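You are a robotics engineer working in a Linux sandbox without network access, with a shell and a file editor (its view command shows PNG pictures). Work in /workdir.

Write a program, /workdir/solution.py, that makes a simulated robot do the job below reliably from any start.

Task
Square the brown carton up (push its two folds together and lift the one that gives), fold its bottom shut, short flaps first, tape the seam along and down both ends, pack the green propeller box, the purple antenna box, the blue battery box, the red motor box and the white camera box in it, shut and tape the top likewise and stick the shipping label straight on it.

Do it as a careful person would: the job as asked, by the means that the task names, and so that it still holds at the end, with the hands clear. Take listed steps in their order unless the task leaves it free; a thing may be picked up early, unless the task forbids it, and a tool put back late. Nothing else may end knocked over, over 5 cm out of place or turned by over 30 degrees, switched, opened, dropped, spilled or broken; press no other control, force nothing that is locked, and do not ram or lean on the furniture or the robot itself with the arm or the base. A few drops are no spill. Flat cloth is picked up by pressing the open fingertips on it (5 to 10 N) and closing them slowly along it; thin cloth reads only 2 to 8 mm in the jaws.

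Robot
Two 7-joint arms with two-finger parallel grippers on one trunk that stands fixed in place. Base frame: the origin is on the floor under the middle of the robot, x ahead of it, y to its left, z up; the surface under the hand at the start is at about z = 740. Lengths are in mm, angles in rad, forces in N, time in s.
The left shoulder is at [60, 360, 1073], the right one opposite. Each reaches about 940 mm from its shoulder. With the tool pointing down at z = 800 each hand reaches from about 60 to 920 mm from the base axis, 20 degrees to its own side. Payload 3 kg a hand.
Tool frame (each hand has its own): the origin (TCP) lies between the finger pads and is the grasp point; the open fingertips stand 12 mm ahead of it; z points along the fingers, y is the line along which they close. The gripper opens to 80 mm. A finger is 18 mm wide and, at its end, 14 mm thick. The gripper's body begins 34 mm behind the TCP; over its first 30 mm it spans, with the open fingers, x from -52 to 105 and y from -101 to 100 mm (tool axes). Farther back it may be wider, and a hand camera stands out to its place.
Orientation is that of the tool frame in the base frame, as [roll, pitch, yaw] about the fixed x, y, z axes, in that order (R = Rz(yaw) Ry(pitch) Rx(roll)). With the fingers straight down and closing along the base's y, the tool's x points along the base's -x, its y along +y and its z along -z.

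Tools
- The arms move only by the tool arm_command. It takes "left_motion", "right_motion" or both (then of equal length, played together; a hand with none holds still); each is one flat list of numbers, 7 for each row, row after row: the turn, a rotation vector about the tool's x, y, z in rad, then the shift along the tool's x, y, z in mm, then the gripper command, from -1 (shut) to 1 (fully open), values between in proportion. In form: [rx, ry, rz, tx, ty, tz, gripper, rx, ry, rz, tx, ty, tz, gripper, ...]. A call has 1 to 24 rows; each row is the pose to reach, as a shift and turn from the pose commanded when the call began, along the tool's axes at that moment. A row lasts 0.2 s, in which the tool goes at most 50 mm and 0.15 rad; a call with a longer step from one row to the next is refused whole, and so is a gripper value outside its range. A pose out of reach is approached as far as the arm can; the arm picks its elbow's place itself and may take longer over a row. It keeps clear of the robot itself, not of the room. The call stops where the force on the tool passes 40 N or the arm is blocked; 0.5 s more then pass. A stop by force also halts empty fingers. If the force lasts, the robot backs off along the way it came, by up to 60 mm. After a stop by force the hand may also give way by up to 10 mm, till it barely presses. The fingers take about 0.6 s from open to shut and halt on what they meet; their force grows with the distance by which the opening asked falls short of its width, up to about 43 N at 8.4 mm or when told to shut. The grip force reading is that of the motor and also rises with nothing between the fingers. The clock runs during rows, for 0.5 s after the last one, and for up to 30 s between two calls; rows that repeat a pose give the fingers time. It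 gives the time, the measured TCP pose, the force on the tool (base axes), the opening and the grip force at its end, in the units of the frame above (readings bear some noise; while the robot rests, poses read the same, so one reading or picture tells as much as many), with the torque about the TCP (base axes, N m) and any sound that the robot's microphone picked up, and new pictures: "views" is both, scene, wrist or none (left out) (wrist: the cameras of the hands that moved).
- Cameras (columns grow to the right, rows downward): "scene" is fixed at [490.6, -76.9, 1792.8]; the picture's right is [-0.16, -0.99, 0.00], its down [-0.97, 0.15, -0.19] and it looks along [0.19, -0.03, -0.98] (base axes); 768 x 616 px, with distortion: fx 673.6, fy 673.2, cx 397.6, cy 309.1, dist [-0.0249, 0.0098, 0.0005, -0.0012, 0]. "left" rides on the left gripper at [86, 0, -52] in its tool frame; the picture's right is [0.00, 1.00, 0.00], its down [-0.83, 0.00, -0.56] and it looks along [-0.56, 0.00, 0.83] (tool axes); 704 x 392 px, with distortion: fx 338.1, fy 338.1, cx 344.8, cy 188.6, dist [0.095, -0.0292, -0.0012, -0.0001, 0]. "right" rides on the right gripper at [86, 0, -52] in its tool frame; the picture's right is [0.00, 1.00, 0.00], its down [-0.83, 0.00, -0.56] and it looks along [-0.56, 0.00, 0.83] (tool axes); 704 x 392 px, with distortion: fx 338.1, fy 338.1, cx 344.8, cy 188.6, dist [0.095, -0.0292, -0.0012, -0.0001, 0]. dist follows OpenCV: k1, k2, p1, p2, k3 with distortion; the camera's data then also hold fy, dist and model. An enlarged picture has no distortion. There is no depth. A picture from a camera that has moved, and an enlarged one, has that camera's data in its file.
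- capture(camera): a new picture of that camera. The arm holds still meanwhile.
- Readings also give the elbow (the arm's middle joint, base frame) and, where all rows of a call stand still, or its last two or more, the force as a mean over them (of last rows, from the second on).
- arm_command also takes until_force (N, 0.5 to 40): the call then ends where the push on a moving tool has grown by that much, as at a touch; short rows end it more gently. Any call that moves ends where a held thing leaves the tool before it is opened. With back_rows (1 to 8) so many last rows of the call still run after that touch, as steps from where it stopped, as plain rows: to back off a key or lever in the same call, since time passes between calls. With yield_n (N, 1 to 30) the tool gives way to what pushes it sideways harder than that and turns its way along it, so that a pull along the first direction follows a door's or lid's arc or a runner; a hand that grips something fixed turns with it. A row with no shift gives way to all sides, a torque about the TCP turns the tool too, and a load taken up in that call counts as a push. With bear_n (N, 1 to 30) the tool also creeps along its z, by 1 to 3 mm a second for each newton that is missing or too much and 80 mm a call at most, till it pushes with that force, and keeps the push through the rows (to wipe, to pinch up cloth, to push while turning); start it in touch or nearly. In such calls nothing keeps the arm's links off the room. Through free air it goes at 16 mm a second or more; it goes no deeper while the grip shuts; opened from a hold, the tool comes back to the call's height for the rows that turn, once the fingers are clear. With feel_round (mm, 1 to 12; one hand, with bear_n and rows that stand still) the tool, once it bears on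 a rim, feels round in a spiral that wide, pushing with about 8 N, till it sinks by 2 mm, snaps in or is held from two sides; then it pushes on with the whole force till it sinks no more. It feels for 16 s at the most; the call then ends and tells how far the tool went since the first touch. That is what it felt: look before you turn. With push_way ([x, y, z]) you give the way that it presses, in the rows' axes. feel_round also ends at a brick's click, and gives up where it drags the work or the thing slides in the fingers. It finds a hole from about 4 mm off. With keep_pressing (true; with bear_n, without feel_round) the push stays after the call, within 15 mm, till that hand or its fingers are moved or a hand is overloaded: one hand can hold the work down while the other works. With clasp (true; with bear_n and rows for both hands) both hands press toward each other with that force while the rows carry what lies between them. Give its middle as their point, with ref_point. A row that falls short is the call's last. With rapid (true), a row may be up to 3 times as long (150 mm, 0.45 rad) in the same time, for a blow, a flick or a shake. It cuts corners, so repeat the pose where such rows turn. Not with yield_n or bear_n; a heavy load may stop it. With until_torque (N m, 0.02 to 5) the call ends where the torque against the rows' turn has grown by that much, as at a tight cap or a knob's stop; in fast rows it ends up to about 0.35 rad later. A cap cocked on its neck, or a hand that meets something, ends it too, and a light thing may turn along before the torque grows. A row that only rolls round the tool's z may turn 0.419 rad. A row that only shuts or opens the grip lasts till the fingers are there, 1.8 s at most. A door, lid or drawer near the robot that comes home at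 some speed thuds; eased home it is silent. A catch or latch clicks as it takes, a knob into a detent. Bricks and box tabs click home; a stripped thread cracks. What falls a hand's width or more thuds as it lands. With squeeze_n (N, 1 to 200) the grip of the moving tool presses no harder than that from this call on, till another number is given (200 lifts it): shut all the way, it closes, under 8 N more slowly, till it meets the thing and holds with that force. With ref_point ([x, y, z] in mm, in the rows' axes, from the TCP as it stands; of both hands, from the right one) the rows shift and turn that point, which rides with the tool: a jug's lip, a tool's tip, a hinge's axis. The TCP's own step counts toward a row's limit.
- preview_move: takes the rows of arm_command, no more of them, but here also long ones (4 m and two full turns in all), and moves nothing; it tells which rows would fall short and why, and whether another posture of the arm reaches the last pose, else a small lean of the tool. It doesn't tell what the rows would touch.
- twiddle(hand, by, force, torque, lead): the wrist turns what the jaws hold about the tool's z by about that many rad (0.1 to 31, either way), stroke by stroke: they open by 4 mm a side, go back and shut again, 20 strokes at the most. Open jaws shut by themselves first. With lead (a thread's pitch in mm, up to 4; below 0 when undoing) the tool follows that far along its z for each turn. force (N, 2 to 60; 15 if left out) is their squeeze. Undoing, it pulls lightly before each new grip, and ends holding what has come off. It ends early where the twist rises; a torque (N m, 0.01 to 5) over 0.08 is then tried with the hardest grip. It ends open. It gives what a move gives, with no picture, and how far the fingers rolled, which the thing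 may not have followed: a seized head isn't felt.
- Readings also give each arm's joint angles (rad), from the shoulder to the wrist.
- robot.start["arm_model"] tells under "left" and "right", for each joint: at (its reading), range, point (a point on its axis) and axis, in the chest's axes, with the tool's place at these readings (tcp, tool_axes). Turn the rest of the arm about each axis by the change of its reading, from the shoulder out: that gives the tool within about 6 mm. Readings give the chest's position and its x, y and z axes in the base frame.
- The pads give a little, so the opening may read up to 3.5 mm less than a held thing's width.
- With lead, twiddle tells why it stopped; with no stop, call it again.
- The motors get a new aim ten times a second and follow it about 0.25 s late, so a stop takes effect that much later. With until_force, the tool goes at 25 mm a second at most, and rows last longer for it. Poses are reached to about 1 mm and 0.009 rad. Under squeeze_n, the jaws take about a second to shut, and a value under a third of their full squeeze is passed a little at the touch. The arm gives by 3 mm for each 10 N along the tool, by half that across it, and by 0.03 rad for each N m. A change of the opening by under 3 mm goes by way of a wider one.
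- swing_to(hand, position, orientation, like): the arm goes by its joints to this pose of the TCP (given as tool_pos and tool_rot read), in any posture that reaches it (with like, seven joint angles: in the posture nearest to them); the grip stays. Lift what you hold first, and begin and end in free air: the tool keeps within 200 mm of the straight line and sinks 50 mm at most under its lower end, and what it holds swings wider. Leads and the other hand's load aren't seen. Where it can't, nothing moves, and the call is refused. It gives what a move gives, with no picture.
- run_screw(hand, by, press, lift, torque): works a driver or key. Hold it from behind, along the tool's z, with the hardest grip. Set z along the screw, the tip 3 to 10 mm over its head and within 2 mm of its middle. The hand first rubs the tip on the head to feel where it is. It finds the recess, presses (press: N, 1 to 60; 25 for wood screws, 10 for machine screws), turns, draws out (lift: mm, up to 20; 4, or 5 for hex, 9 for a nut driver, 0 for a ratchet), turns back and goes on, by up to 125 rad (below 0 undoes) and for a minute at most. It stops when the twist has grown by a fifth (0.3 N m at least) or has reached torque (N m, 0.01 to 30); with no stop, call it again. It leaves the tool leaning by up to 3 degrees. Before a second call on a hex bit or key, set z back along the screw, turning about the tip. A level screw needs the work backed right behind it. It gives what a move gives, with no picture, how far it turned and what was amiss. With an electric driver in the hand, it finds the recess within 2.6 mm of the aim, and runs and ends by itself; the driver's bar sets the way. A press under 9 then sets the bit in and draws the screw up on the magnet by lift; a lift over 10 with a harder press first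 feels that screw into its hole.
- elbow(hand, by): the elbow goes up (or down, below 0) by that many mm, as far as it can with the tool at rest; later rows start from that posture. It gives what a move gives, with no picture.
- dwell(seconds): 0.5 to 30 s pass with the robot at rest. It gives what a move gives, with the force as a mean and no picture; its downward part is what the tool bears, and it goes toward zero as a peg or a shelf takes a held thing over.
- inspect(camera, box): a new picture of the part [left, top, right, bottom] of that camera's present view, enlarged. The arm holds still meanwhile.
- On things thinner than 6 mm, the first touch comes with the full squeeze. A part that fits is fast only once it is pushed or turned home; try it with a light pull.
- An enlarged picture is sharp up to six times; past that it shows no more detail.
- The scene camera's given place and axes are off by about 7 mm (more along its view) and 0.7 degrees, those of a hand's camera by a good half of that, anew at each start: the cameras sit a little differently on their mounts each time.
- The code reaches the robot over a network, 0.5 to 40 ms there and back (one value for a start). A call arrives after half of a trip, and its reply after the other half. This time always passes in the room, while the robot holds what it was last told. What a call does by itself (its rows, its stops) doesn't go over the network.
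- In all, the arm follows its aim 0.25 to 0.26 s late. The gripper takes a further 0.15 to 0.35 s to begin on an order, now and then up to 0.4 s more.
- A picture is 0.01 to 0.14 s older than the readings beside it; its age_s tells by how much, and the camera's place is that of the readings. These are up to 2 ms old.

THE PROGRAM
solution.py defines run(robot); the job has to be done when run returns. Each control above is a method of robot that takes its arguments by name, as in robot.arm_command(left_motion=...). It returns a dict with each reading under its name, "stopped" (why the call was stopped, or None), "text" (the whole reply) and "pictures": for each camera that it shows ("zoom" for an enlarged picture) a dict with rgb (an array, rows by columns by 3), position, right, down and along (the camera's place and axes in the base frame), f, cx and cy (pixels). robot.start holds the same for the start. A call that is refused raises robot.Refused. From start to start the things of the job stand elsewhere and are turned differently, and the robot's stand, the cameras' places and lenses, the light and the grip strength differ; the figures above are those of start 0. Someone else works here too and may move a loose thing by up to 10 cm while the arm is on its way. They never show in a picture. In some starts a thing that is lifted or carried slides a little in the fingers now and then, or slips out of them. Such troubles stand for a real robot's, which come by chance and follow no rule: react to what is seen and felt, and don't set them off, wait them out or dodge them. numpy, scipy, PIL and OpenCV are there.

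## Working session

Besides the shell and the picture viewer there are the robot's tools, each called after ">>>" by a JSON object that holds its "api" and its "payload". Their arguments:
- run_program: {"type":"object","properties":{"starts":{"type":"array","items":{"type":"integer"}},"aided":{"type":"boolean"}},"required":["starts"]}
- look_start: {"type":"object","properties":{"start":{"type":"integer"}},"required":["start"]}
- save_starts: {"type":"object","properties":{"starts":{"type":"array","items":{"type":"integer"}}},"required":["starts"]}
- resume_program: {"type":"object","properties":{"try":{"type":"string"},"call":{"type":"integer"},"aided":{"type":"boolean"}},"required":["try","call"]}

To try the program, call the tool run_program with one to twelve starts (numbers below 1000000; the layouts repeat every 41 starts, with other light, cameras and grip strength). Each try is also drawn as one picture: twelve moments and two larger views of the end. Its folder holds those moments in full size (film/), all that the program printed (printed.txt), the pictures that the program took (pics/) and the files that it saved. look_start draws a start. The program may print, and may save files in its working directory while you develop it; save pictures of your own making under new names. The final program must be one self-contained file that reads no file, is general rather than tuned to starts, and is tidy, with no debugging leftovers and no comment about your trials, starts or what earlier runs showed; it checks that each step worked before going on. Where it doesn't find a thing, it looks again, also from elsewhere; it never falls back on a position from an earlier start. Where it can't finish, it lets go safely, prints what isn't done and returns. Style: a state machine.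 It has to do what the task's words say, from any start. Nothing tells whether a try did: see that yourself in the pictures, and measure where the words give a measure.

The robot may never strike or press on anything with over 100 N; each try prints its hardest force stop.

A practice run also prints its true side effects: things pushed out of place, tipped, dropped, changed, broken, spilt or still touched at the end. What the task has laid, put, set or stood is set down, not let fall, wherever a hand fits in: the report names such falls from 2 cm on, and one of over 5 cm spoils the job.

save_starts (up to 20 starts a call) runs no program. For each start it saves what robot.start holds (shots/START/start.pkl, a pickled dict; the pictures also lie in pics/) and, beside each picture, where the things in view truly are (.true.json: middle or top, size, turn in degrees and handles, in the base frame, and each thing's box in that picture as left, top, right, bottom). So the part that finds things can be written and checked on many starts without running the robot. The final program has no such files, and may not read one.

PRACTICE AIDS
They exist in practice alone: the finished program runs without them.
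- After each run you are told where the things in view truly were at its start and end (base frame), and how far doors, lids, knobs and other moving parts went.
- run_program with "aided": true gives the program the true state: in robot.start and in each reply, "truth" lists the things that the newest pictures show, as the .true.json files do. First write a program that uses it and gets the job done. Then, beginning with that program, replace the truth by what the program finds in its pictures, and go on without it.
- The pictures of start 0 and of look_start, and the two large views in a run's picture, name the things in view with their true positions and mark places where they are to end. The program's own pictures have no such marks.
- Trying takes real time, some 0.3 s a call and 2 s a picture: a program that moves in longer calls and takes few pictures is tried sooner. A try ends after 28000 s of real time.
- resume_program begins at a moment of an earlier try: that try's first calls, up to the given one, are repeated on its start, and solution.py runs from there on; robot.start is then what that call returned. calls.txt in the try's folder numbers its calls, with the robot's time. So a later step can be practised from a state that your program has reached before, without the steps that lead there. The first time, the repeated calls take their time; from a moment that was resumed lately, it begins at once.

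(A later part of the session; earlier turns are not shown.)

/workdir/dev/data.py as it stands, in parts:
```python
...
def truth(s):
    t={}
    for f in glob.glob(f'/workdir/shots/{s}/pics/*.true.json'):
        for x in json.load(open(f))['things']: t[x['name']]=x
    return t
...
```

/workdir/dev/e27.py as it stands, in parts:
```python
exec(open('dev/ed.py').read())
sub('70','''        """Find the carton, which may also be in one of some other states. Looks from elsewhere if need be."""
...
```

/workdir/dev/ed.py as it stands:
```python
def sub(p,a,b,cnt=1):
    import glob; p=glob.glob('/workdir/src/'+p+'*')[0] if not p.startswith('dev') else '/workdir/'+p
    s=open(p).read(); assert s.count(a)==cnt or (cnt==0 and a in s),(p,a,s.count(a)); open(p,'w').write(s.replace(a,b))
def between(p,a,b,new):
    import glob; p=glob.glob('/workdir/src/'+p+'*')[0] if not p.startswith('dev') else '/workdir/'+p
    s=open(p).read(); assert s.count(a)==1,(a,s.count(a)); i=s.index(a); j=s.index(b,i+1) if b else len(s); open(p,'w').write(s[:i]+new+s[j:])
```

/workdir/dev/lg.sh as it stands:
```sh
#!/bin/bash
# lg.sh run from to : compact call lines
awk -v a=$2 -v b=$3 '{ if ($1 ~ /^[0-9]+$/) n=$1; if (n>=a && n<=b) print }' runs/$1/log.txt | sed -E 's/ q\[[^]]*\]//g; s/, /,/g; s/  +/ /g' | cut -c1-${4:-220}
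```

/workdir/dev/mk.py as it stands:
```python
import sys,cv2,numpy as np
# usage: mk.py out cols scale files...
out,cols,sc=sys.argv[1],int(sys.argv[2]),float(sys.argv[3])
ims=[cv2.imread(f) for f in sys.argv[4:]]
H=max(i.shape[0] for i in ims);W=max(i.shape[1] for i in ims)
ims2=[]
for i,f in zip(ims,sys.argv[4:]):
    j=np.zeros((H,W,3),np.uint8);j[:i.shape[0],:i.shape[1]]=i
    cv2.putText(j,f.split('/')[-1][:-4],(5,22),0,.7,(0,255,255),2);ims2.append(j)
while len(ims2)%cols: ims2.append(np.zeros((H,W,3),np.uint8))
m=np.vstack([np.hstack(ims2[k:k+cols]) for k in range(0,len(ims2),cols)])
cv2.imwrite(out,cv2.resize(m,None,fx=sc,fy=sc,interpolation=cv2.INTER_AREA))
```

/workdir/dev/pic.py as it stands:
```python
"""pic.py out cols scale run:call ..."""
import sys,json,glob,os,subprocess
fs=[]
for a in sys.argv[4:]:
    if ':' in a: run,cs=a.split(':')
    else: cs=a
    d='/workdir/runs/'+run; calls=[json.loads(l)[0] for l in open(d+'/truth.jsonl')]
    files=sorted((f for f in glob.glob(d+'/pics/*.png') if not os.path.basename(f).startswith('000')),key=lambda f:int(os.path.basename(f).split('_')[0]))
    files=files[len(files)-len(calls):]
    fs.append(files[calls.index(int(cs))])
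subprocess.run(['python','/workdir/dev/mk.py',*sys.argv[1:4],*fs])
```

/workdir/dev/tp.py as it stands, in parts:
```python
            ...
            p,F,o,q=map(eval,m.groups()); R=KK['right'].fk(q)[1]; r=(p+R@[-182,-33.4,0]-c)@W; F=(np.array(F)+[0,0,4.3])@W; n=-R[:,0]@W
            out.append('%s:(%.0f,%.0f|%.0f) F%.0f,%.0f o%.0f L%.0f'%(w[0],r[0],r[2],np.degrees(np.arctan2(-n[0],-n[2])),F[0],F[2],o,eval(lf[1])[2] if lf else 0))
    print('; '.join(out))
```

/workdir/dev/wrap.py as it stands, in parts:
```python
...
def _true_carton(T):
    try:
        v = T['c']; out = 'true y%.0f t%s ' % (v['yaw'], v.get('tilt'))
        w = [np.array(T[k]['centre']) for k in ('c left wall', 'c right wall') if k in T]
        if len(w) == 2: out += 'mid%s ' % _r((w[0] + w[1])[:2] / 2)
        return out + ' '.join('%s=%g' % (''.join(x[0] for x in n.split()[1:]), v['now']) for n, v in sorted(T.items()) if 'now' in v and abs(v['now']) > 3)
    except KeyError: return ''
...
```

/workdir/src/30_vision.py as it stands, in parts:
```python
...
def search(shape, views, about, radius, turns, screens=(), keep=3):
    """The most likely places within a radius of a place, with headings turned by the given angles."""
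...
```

```bash
cd /workdir; python dev/tp.py 054_start6; python dev/tp.py 054_start21 1; python dev/tp.py 054_start32 0; grep -h "leant\|TEXT.*OOR" runs/054_start{6,21,32}/log.txt | grep 'tape:' | sed -E 's/ q\[[^]]*\]//g; s/F\[[^]]*\]//g; s/, /,/g; s/>[a-z_]+:[0-9]+//g' | cut -c1-230
```

```text
-- inverted [ 507.9 -183.9]
177:(141,-63|9) F1,1 o22 L11; 178:(128,-64|10) F1,-0 o22 L11; 179:(120,-65|10) F3,1 o22 L11; 180:(121,-65|9) F3,-0 o22 L11; 181:(120,-36|9) F4,0 o22 L12; 182:(118,-10|10) F3,1 o22 L12; 183:(107,12|1) F4,4 o22 L11; 184:(102,13|1) F6,7 o23 L11; 185:(74,10|1) F5,6 o26 L10; 186:(45,10|0) F6,5 o30 L11; 187:(47,10|-0) F6,7 o30 L10; 188:(19,6|-0) F8,4 o34 L11; 189:(19,6|-0) F7,7 o34 L10; [L]; [L]; [L]; 193:(-28,4|-13) F-0,1 o22 L0; 194:(-28,0|-13) F-0,1 o22 L0; 195:(-29,-1|-13) F-0,1 o22 L0; 196:(-29,-3|-14) F1,-0 o22 L0; 197:(-29,-6|-13) F-0,1 o22 L0; 198:(-27,-9|-14) F1,0 o22 L0; 199:(-29,-11|-13) F1,0 o22 L0; 200:(-29,-14|-13) F-0,-0 o22 L0
-- upright [ 528.  -193.4]
489:(139,-62|9) F-0,2 o22 L14; 490:(128,-65|11) F-0,1 o22 L15; 491:(121,-68|9) F2,0 o22 L14; 492:(119,-67|9) F4,1 o22 L14; 493:(119,-38|9) F4,-0 o22 L13; 494:(118,-13|9) F5,-0 o22 L14; 495:(109,9|0) F6,6 o22 L15; 496:(107,9|-0) F7,8 o23 L14; 497:(76,9|1) F7,5 o26 L14; 498:(76,7|1) F7,5 o26 L14; 499:(77,6|0) F6,8 o26 L13; 500:(50,5|-1) F8,6 o30 L13; 501:(24,5|-1) F8,7 o34 L15; [L]; [L]; [L]; 505:(-27,1|-14) F0,-0 o22 L0; 506:(-28,-1|-14) F-1,0 o22 L0; 507:(-29,-4|-13) F1,0 o22 L0; 508:(-27,-6|-14) F-0,0 o22 L0; 509:(-28,-9|-14) F-0,0 o22 L0; 510:(-28,-11|-14) F1,-1 o22 L0; 511:(-28,-13|-13) F-0,-0 o22 L0; 512:(-29,-15|-13) F1,-0 o22 L0
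-- inverted [ 554.6 -178.3]
177:(140,-62|9) F-1,0 o22 L13; 178:(130,-63|10) F-0,1 o22 L14; 179:(121,-64|10) F3,-1 o22 L14; 180:(120,-64|9) F3,0 o22 L13; 181:(119,-36|9) F4,0 o22 L14; 182:(115,-9|10) F3,-1 o22 L14; 183:(99,11|3) F0,-1 o22 L13; 184:(97,11|2) F0,-1 o22 L13; 185:(97,9|2) F-0,1 o22 L13; 186:(96,8|3) F0,7 o22 L12; 187:(96,8|3) F1,8 o22 L14; 188:(70,7|1) F2,7 o22 L13; 189:(41,7|2) F1,10 o22 L13; 190:(14,7|1) F4,12 o22 L13; [L]; [L]; [L]; 194:(-24,6|-15) F4,1 o24 L21; 195:(-22,5|-15) F3,3 o24 L21; 196:(-21,4|-16) F4,9 o24 L22; 197:(-49,6|-29) F4,7 o27 L21; 198:(-80,2|-40) F-0,5 o24 L22; 199:(-78,2|-41) F-0,6 o24 L21; 200:(-107,-0|-50) F-0,4 o24 L21; 201:(-135,-21|-50) F-0,-0 o22 L22; 202:(-127,-13|-49) F0,0 o22 L22; 203:(-123,-13|-50) F0,1 o22 L21; 204:(-121,-12|-50) F-1,1 o22 L22; 205:(-119,-11|-50) F-3,-0 o22 L21; 206:(-119,-13|-49) F-4,0 o22 L22; 207:(-118,-39|-49) F-3,0 o22 L22; 208:(-115,-63|-49) F-4,1 o23 L22; 209:(-122,-60|-28) F-12,13 o25 L21; 210:(-151,-62|-29) F-1,1 o23 L21; 211:(-65,59|0) F-0,0 o22 L20; [L]
158 t290  tape:1921 | (l ) | R [730.6,-120.4,1034.9]  o21.8 TEXT the right upper arm leant on something,up to 19 N
177 t347  tape:1921 | (l ) | R [745.0,-111.1,1031.3]  o22.3 TEXT the right upper arm leant on something,up to 10 N
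178 t348  tape:1923 | (l ) | R [737.3,-109.2,1028.2]  o22.3 TEXT the right upper arm leant on something,up to 10 N
```

```bash
cd /workdir; grep -h "tape_cover" runs/054_start32/log.txt | tr -d '\n'; echo; python dev/tp.py 054_start32 1; awk '$3=="capture" && $1>215 && $1<312 {print $1,$NF}' runs/054_start32/log.txt | tr '\n' ' '; python dev/pic.py dev/m0.png 2 0.9 054_start32:222 223 296 297 310 311
```

```text
   tape_cover 0.25   tape_cover 0.00   tape_cover 0.20   tape_cover 0.00   tape_cover 0.20   tape_cover 0.00   tape_cover 0.25   tape_cover 1.00
-- inverted [ 551.7 -176.6]
252:(137,-64|9) F-0,-1 o22 L12; 253:(130,-64|11) F1,1 o22 L11; 254:(124,-66|9) F4,0 o22 L10; 255:(121,-66|10) F4,1 o22 L11; 256:(120,-66|9) F3,0 o23 L11; 257:(119,-36|9) F4,1 o22 L12; 258:(117,-10|9) F5,0 o23 L11; 259:(101,9|2) F0,-0 o22 L10; 260:(96,10|3) F0,0 o22 L10; 261:(95,9|3) F-0,6 o22 L10; 262:(95,8|3) F1,11 o22 L10; 263:(66,8|3) F1,7 o22 L10; 264:(37,8|3) F1,10 o22 L11; 265:(7,8|3) F1,9 o22 L10; [L]; [L]; [L]; 269:(-26,7|-15) F5,6 o23 L24; 270:(-52,6|-29) F0,7 o23 L24; 271:(-77,5|-40) F0,5 o22 L24; 272:(-106,5|-50) F-0,6 o22 L24; 273:(-134,-17|-50) F1,0 o22 L25; 274:(-126,-12|-50) F-0,0 o22 L23; 275:(-125,-12|-49) F0,0 o22 L23; 276:(-122,-13|-49) F1,0 o22 L23; 277:(-120,-13|-49) F-3,-0 o22 L23; 278:(-119,-14|-49) F-1,0 o22 L22; 279:(-116,-13|-49) F-4,0 o22 L23; 280:(-117,-39|-49) F-2,1 o22 L23; 281:(-116,-39|-49) F-3,1 o23 L22; 282:(-112,-63|-50) F-4,1 o23 L23; 283:(-121,-62|-28) F-9,2 o25 L22; 284:(-150,-63|-28) F-1,1 o23 L23; 285:(-60,60|-0) F0,0 o22 L23; [L]
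222 left 223 right 226 left 227 right 236 left 246 right 296 left 297 right 310 left 311 right 
```

View /workdir/dev/m0.png

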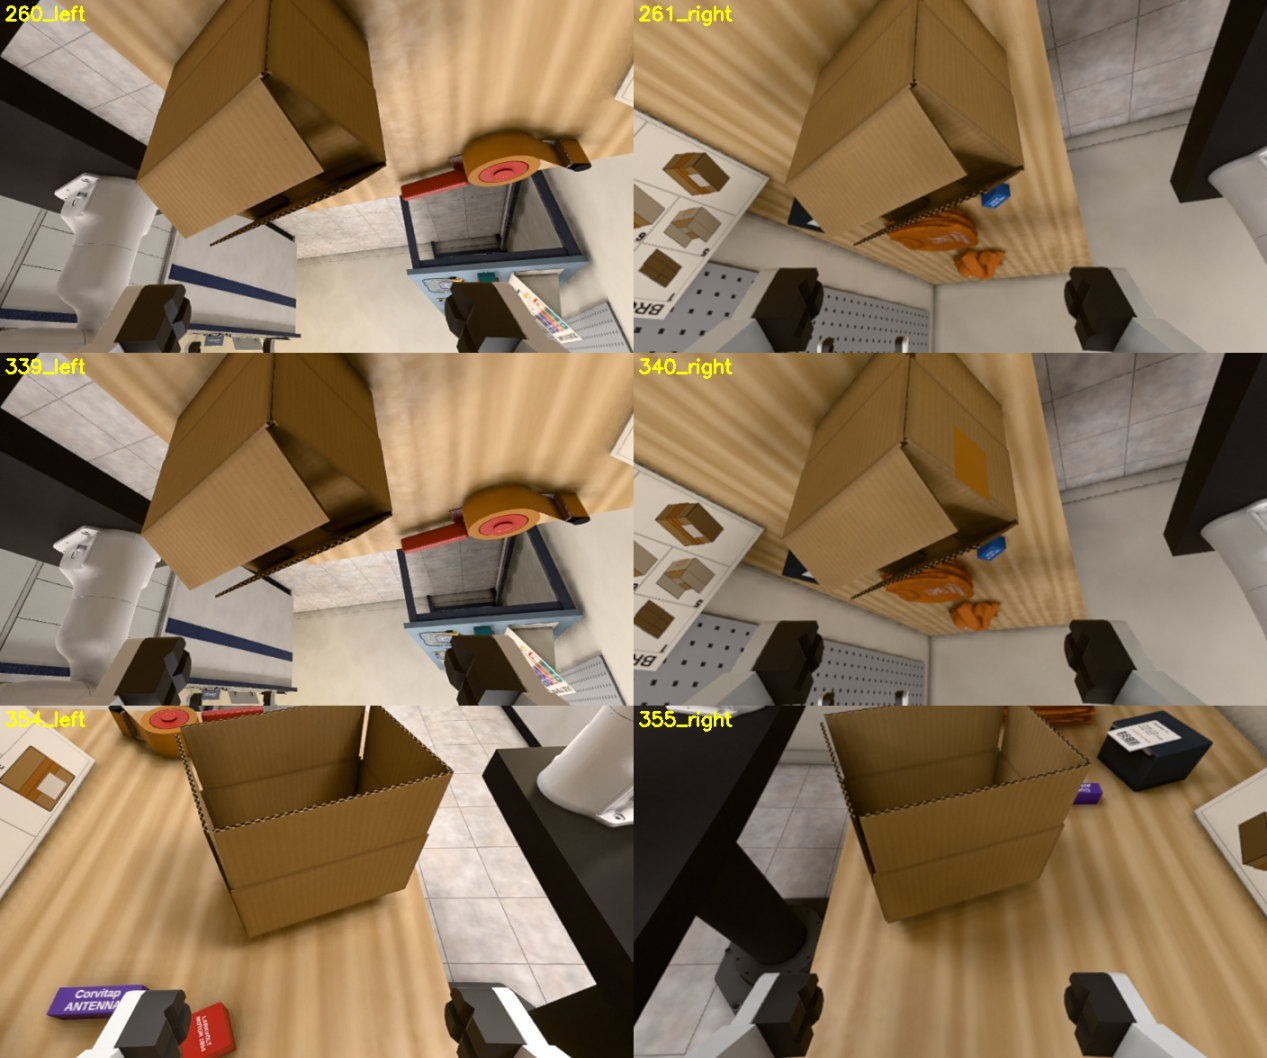

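```bash
cd /workdir; python - <<'EOF'
exec(open('dev/ed.py').read())
sub('dev/tp.py',"eval(lf[1])[2] if lf else 0))","eval(lf[1])[2] if lf else 0)+(' '+re.search(r'heard: ([\\w, ]+)',l)[1].strip().upper() if 'heard' in l else ''))")
sub('dev/tp.py',"out.append('%s:(%.0f,%.0f|%.0f) F%.0f,%.0f o%.0f L%.0f'%(w[0],r[0],r[2],np.degrees(np.arctan2(-n[0],-n[2])),F[0],F[2],o,eval(lf[1])[2] if lf else 0)","out.append('(%.0f,%.0f|%.0f)F%.0f,%.0f%s'%(r[0],r[2],np.degrees(np.arctan2(-n[0],-n[2])),F[0],F[2],'o%.0f'%o if o>22.6 else '')")
sub('dev/tp.py',"'; '.join","' '.join")
EOF
for r in 32 3 13 36; do python dev/tp.py 054_start$r; done
```

```text
-- inverted [ 554.6 -178.3]
(140,-62|9)F-1,0 (130,-63|10)F-0,1 (121,-64|10)F3,-1 (120,-64|9)F3,0 (119,-36|9)F4,0 (115,-9|10)F3,-1 (99,11|3)F0,-1 (97,11|2)F0,-1 (97,9|2)F-0,1 (96,8|3)F0,7 (96,8|3)F1,8 (70,7|1)F2,7 (41,7|2)F1,10 (14,7|1)F4,12 [L] [L] [L] (-24,6|-15)F4,1o24 (-22,5|-15)F3,3o24 (-21,4|-16)F4,9o24 (-49,6|-29)F4,7o27 (-80,2|-40)F-0,5o24 (-78,2|-41)F-0,6o24 (-107,-0|-50)F-0,4o24 (-135,-21|-50)F-0,-0 (-127,-13|-49)F0,0 (-123,-13|-50)F0,1 (-121,-12|-50)F-1,1 (-119,-11|-50)F-3,-0 (-119,-13|-49)F-4,0 (-118,-39|-49)F-3,0 (-115,-63|-49)F-4,1 (-122,-60|-28)F-12,13o25 (-151,-62|-29)F-1,1o23 (-65,59|0)F-0,0 [L]
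-- inverted [ 551.7 -176.6]
(137,-64|9)F-0,-1 (130,-64|11)F1,1 (124,-66|9)F4,0 (121,-66|10)F4,1 (120,-66|9)F3,0 (119,-36|9)F4,1 (117,-10|9)F5,0o23 (101,9|2)F0,-0 (96,10|3)F0,0 (95,9|3)F-0,6 (95,8|3)F1,11 (66,8|3)F1,7 (37,8|3)F1,10 (7,8|3)F1,9 [L] [L] [L] (-26,7|-15)F5,6o23 (-52,6|-29)F0,7 (-77,5|-40)F0,5 (-106,5|-50)F-0,6 (-134,-17|-50)F1,0 (-126,-12|-50)F-0,0 (-125,-12|-49)F0,0 (-122,-13|-49)F1,0 (-120,-13|-49)F-3,-0 (-119,-14|-49)F-1,0 (-116,-13|-49)F-4,0 RIP (-117,-39|-49)F-2,1 (-116,-39|-49)F-3,1 RIP (-112,-63|-50)F-4,1o23 (-121,-62|-28)F-9,2o25 (-150,-63|-28)F-1,1o23 (-60,60|-0)F0,0 SNAP [L]
-- inverted [ 495.2 -217.8]
(138,-65|10)F0,1 (130,-64|10)F1,-0 (122,-65|9)F3,1 (122,-65|9)F4,-0 (120,-36|9)F4,-0 RIP (120,-10|9)F5,0 RIP (102,12|3)F0,0 RIP (99,11|2)F0,1 (99,10|2)F1,7 (99,10|2)F1,9 (69,10|3)F2,12 RIP (40,10|2)F1,6 RIP (9,10|2)F1,11 RIP [L] [L] [L] (-26,10|-14)F1,10 RIP, RIP (-53,10|-28)F0,4 RIP, RIP (-51,10|-28)F-1,9 (-79,10|-40)F-1,3 RIP (-79,9|-40)F-1,7 (-102,10|-50)F0,6 RIP (-133,-13|-50)F0,0 (-124,-12|-50)F0,0 (-121,-12|-50)F-1,0 (-121,-13|-49)F-3,1 (-123,-15|-48)F-3,2 RIP (-121,-38|-49)F-2,2 RIP (-120,-64|-49)F-6,2 RIP (-126,-61|-28)F-11,10 SNAP (-150,-62|-29)F1,-0 (-62,60|0)F0,-1 [L]
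-- upright [ 471.6 -227.1]
(141,-61|9)F1,0 (128,-65|11)F0,-0 (120,-66|10)F3,-0 RIP (122,-67|9)F4,-0 (120,-38|10)F5,0 RIP, SNAP, RIP (121,-12|9)F4,0 RIP (107,11|2)F3,8 RIP (97,12|3)F1,8 (71,11|2)F-0,7 RIP (39,12|3)F1,7 RIP (9,12|4)F2,14 RIP [L] [L] [L] (-26,11|-13)F1,7 RIP, RIP (-48,11|-28)F-1,9 RIP (-76,11|-40)F0,3 RIP (-75,12|-40)F-1,6 RIP (-102,11|-50)F-0,6 RIP (-133,-11|-50)F0,0 (-122,-14|-50)F-0,1 (-122,-15|-49)F-3,0 (-121,-16|-49)F-5,2 RIP (-122,-41|-49)F-4,1 RIP (-119,-65|-49)F-5,1 SNAP, RIP (-127,-63|-28)F-15,12o23 (-152,-64|-28)F-1,-0 (-60,60|-0)F0,-0 SNAP [L]
-- inverted [ 536.8 -180.6]
(135,-62|10)F-1,-0 (131,-66|10)F1,0 (120,-68|10)F3,0 (121,-68|9)F5,1 (122,-41|8)F4,1 RIP (119,-13|10)F4,0 (108,11|2)F3,7 RIP (101,12|2)F2,8 (72,11|3)F1,12 RIP (43,11|3)F1,13 RIP (14,11|3)F1,10 RIP [L] [L] [L] (-24,11|-14)F1,7 RIP, RIP (-48,11|-28)F-1,12 RIP (-78,10|-39)F0,4 RIP (-76,11|-40)F-1,8 (-103,11|-50)F-0,3 RIP (-101,11|-50)F0,5 (-132,-12|-50)F-0,2 (-123,-16|-50)F-2,-0 (-121,-17|-49)F-5,2 RIP (-122,-41|-49)F-3,1 RIP (-122,-68|-49)F-4,1 (-129,-65|-28)F-12,7 (-149,-66|-29)F-0,0 (-54,59|-0)F0,1 SNAP [L]
-- upright [ 531.3 -190.2]
(145,-66|9)F-0,1 (127,-65|11)F0,0 (119,-65|10)F2,1 RIP (117,-65|9)F5,-1 (117,-36|9)F4,1 RIP, SNAP, RIP (119,-11|9)F3,0 RIP (101,12|3)F1,7 RIP (96,12|3)F1,7 (66,12|3)F1,9 RIP (37,11|2)F1,9 RIP (3,12|3)F1,5 RIP (5,12|3)F1,9 [L] [L] [L] (-28,11|-13)F1,10 RIP, RIP (-51,11|-28)F-1,7 RIP (-81,11|-39)F-1,4 RIP (-79,11|-40)F1,5 (-106,11|-50)F-0,4 RIP (-135,-11|-49)F0,-0 (-126,-12|-49)F1,-0 (-126,-13|-49)F-3,-0 (-125,-14|-49)F-5,1 RIP (-124,-36|-49)F-4,1 RIP (-125,-63|-49)F-4,1 RIP, SNAP, RIP (-132,-61|-27)F-16,13o23 RIP, SNAP (-153,-63|-29)F-0,1 (-60,61|-0)F-0,-1 [L]
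-- inverted [ 490.8 -228.4]
(139,-61|9)F0,0 (131,-65|10)F-0,0 (122,-66|9)F4,0 (121,-66|9)F5,1 (118,-37|10)F3,-1 RIP (119,-12|9)F4,0 RIP (106,12|2)F5,9 RIP (98,12|3)F1,7 (67,12|3)F1,8 RIP (37,12|3)F2,8 RIP (9,12|3)F2,11 RIP [L] [L] [L] (-28,12|-14)F-0,9 RIP, RIP (-53,12|-28)F0,3 RIP, RIP (-51,12|-28)F-1,9 (-78,12|-40)F-2,6 RIP (-104,11|-50)F-0,5 RIP (-135,-10|-49)F-1,0 (-125,-13|-50)F0,-0 (-123,-13|-50)F-1,1 (-122,-15|-49)F-3,-0 (-119,-13|-49)F-5,2 RIP (-121,-40|-49)F-3,1 RIP (-118,-64|-49)F-4,1 RIP (-126,-61|-28)F-14,12o23 (-151,-62|-29)F0,0o23 (-61,60|0)F-0,-0 SNAP [L]
```

```bash
cd /workdir; ls runs/054_start32/film; grep STATE runs/054_start32/log.txt | sed -n 14,26p | tr '\n' ';'; bash dev/lg.sh 054_start32 167 200 200 | grep -v "^ *sure" | sed -E 's/[a-z_]+:[0-9]+>//g' | cut -c1-170; python - <<'EOF'
import json
for r in ('32','36','3'):
  for l in open('/workdir/runs/054_start%s/truth.jsonl'%r):
    n,h,tr,st=json.loads(l)
    for t in tr:
        if 'tape' in t['name'] and n<260 and n>100: print(r,n,h,t['name'],t['centre'],t['yaw'],t.get('tilt'))
EOF
```

```text
00_0s.png
01_36s.png
02_80s.png
03_104s.png
04_139s.png
05_174s.png
06_245s.png
07_304s.png
08_377s.png
09_471s.png
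10_651s.png
11_724s.png
STATE fold_shorts call 132 t 249;STATE turn call 141 t 273;STATE turn call 152 t 293;STATE fold_longs call 152 t 293;STATE take_gun call 167 t 325;STATE tape call 176 t 342;STATE put_gun call 212 t 409;STATE check_tape call 218 t 421;STATE fold_longs call 223 t 431;STATE take_gun call 242 t 466;STATE tape call 251 t 483;STATE put_gun call 286 t 549;STATE check_tape call 292 t 562;167 t325 fold_longs:1885 | (l F[-3.0,2.0,13.0]) | R [687.4,-300.8,1068.3] F[0.6,0.0,-0.2] o6.1
STATE take_gun call 167 t 325
168 t326 rise:1200 | (l F[-3.0,2.0,12.0]) | R [688.5,-301.2,1109.3] F[0.1,-0.1,-1.7] o6.1
169 t331 travel:1232 | (l F[-3.0,1.0,13.0]) | R [751.9,-579.7,899.4] F[-0.6,0.5,0.4] o60.0
170 t332 elbow travel:1242 | (l F[-3.0,0.0,13.0]) | R [752.0,-580.3,900.1] F[0.4,0.2,-0.3] o60.0 TEXT right hand OOR: row 1
171 t332 capture capture:732 right
 rec gun True [789.2,-551.1,11.9] err [0.2,0.9,-0.1] cpu 0.2 true ([789.0,-552.0,769.0],12.0,0)
172 t333 pick_up:1600 | (l F[-3.0,1.0,12.0]) | R [754.2,-574.3,804.8] F[0.6,-0.1,0.2] o60.0
173 t334 pick_up:1601 | (l F[-2.0,1.0,13.0]) | R [753.4,-576.3,794.6] F[0.5,-0.4,-0.7] o60.0
174 t336 pick_up:1602 | (l F[-3.0,1.0,14.0]) | R [752.4,-576.5,768.9] F[1.5,-0.9,0.9] o60.0
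175 t338 grip:1189 | (l F[-3.0,2.0,14.0]) | R [752.4,-576.2,768.5] F[1.1,-0.8,0.1] o22.3
176 t342 take_gun:1896 | (l F[-2.0,1.0,13.0]) | R [497.5,-580.3,1107.4] F[0.1,0.4,-4.0] o22.3
STATE tape call 176 t 342
177 t347 tape:1921 | (l F[-5.0,-0.0,13.0]) | R [745.0,-111.1,1031.3] F[-1.0,0.6,-4.1] o22.3 TEXT the right upper arm leant on something,up to 10 N
178 t348 tape:1923 | (l F[-3.0,1.0,14.0]) | R [737.3,-109.2,1028.2] F[0.2,-0.7,-3.8] o22.3 TEXT the right upper arm leant on something,up to 10 N
179 t350 roll:1912 | (l F[-2.0,1.0,14.0]) | R [727.2,-112.3,1027.9] F[2.6,1.1,-5.1] o22.3
180 t351 roll:1912 | (l F[-4.0,3.0,13.0]) | R [724.5,-113.4,1029.2] F[2.9,0.5,-4.0] o22.3
181 t353 roll:1912 | (l F[-2.0,1.0,14.0]) | R [723.2,-114.1,1057.2] F[3.3,1.4,-4.3] o22.3
182 t354 roll:1912 | (l F[-3.0,1.0,14.0]) | R [721.6,-113.6,1083.1] F[3.1,1.3,-4.8] o22.4
183 t357 tape:1927 | (l F[-2.0,2.0,13.0]) | R [686.8,-126.7,1109.9] F[0.2,-0.3,-5.0] o21.9
184 t358 roll:1912 | (l F[-2.0,1.0,13.0]) | R [682.4,-128.3,1109.8] F[0.3,0.2,-4.8] o21.9
185 t360 roll:1912 | (l F[-2.0,0.0,13.0]) | R [682.0,-128.1,1108.3] F[-0.5,0.5,-3.6] o21.9
186 t361 roll:1912 | (l F[-2.0,1.0,12.0]) | R [682.6,-128.4,1107.0] F[0.6,-0.5,3.0] o21.9
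187 t362 roll:1912 | (l F[-2.0,1.0,14.0]) | R [682.6,-128.5,1106.9] F[0.7,-0.3,3.2] o21.9
188 t364 roll:1912 | (l F[-2.0,1.0,13.0]) | R [655.2,-138.2,1106.7] F[1.4,0.8,2.7] o21.9
189 t366 roll:1912 | (l F[-2.0,1.0,13.0]) | R [628.7,-148.4,1106.6] F[1.3,0.8,5.7] o21.9
190 t367 roll:1912 | (l F[-2.0,2.0,13.0]) | R [602.4,-158.0,1106.5] F[3.8,0.8,8.1] o21.9
191 t372 tape:1933 | L [542.1,-115.7,945.2] F[-0.3,-0.7,0.1] o49.8 | (r F[1.0,0.0,8.0])
192 t373 tape:1935 | L [543.4,-116.9,941.3] F[-0.1,0.4,-0.1] o49.8 | (r F[2.0,-0.0,9.0])
193 t374 tape:1936 | L [542.9,-117.1,931.1] F[-1.7,2.2,21.4] o50.4 | (r F[1.0,-1.0,8.0])
194 t377 roll:1912 | (l F[-1.0,-0.0,21.0]) | R [518.1,-188.1,1108.7] F[3.7,1.9,-3.5] o24.1
195 t378 roll:1912 | (l F[-2.0,-1.0,21.0]) | R [518.2,-188.0,1107.5] F[2.2,2.7,-1.1] o24.1
196 t380 roll:1912 | (l F[-0.0,0.0,22.0]) | R [517.4,-189.1,1106.8] F[3.3,1.5,4.5] o24.1
197 t382 roll:1912 | (l F[-2.0,0.0,21.0]) | R [452.3,-214.9,1099.0] F[3.8,0.5,2.2] o26.9
198 t385 roll:1912 | (l F[-0.0,-1.0,22.0]) | R [392.8,-234.6,1081.3] F[-0.3,-0.2,0.7] o23.6
199 t386 roll:1912 | (l F[-2.0,0.0,21.0]) | R [392.7,-235.3,1080.7] F[-0.3,0.0,1.2] o23.6
200 t388 roll:1912 | (l F[-2.0,1.0,21.0]) | R [344.3,-254.0,1061.9] F[0.0,-0.5,-0.4] o23.6
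32 102 left red tape gun [789.0, -552.0, 769.0] 12.0 0
32 103 right red tape gun [789.0, -552.0, 769.0] 12.0 0
32 171 right red tape gun [789.0, -552.0, 769.0] 12.0 0
32 246 right red tape gun [791.0, -548.0, 769.0] 12.0 0
36 142 right red tape gun [635.0, -658.0, 769.0] 8.0 0
36 201 left red tape gun [636.0, -658.0, 769.0] 8.0 0
36 202 right red tape gun [636.0, -658.0, 769.0] 8.0 0
36 211 left red tape gun [636.0, -658.0, 769.0] 8.0 0
36 212 right red tape gun [636.0, -658.0, 769.0] 8.0 0
3 135 right red tape gun [581.0, -494.0, 769.0] -2.0 0
3 196 left red tape gun [582.0, -495.0, 769.0] -2.0 0
3 197 right red tape gun [582.0, -495.0, 769.0] -2.0 0
3 209 left red tape gun [582.0, -495.0, 769.0] -2.0 0
3 210 right red tape gun [582.0, -495.0, 769.0] -2.0 0
3 219 left red tape gun [582.0, -495.0, 769.0] -2.0 0
3 220 right red tape gun [582.0, -495.0, 769.0] -2.0 0
```

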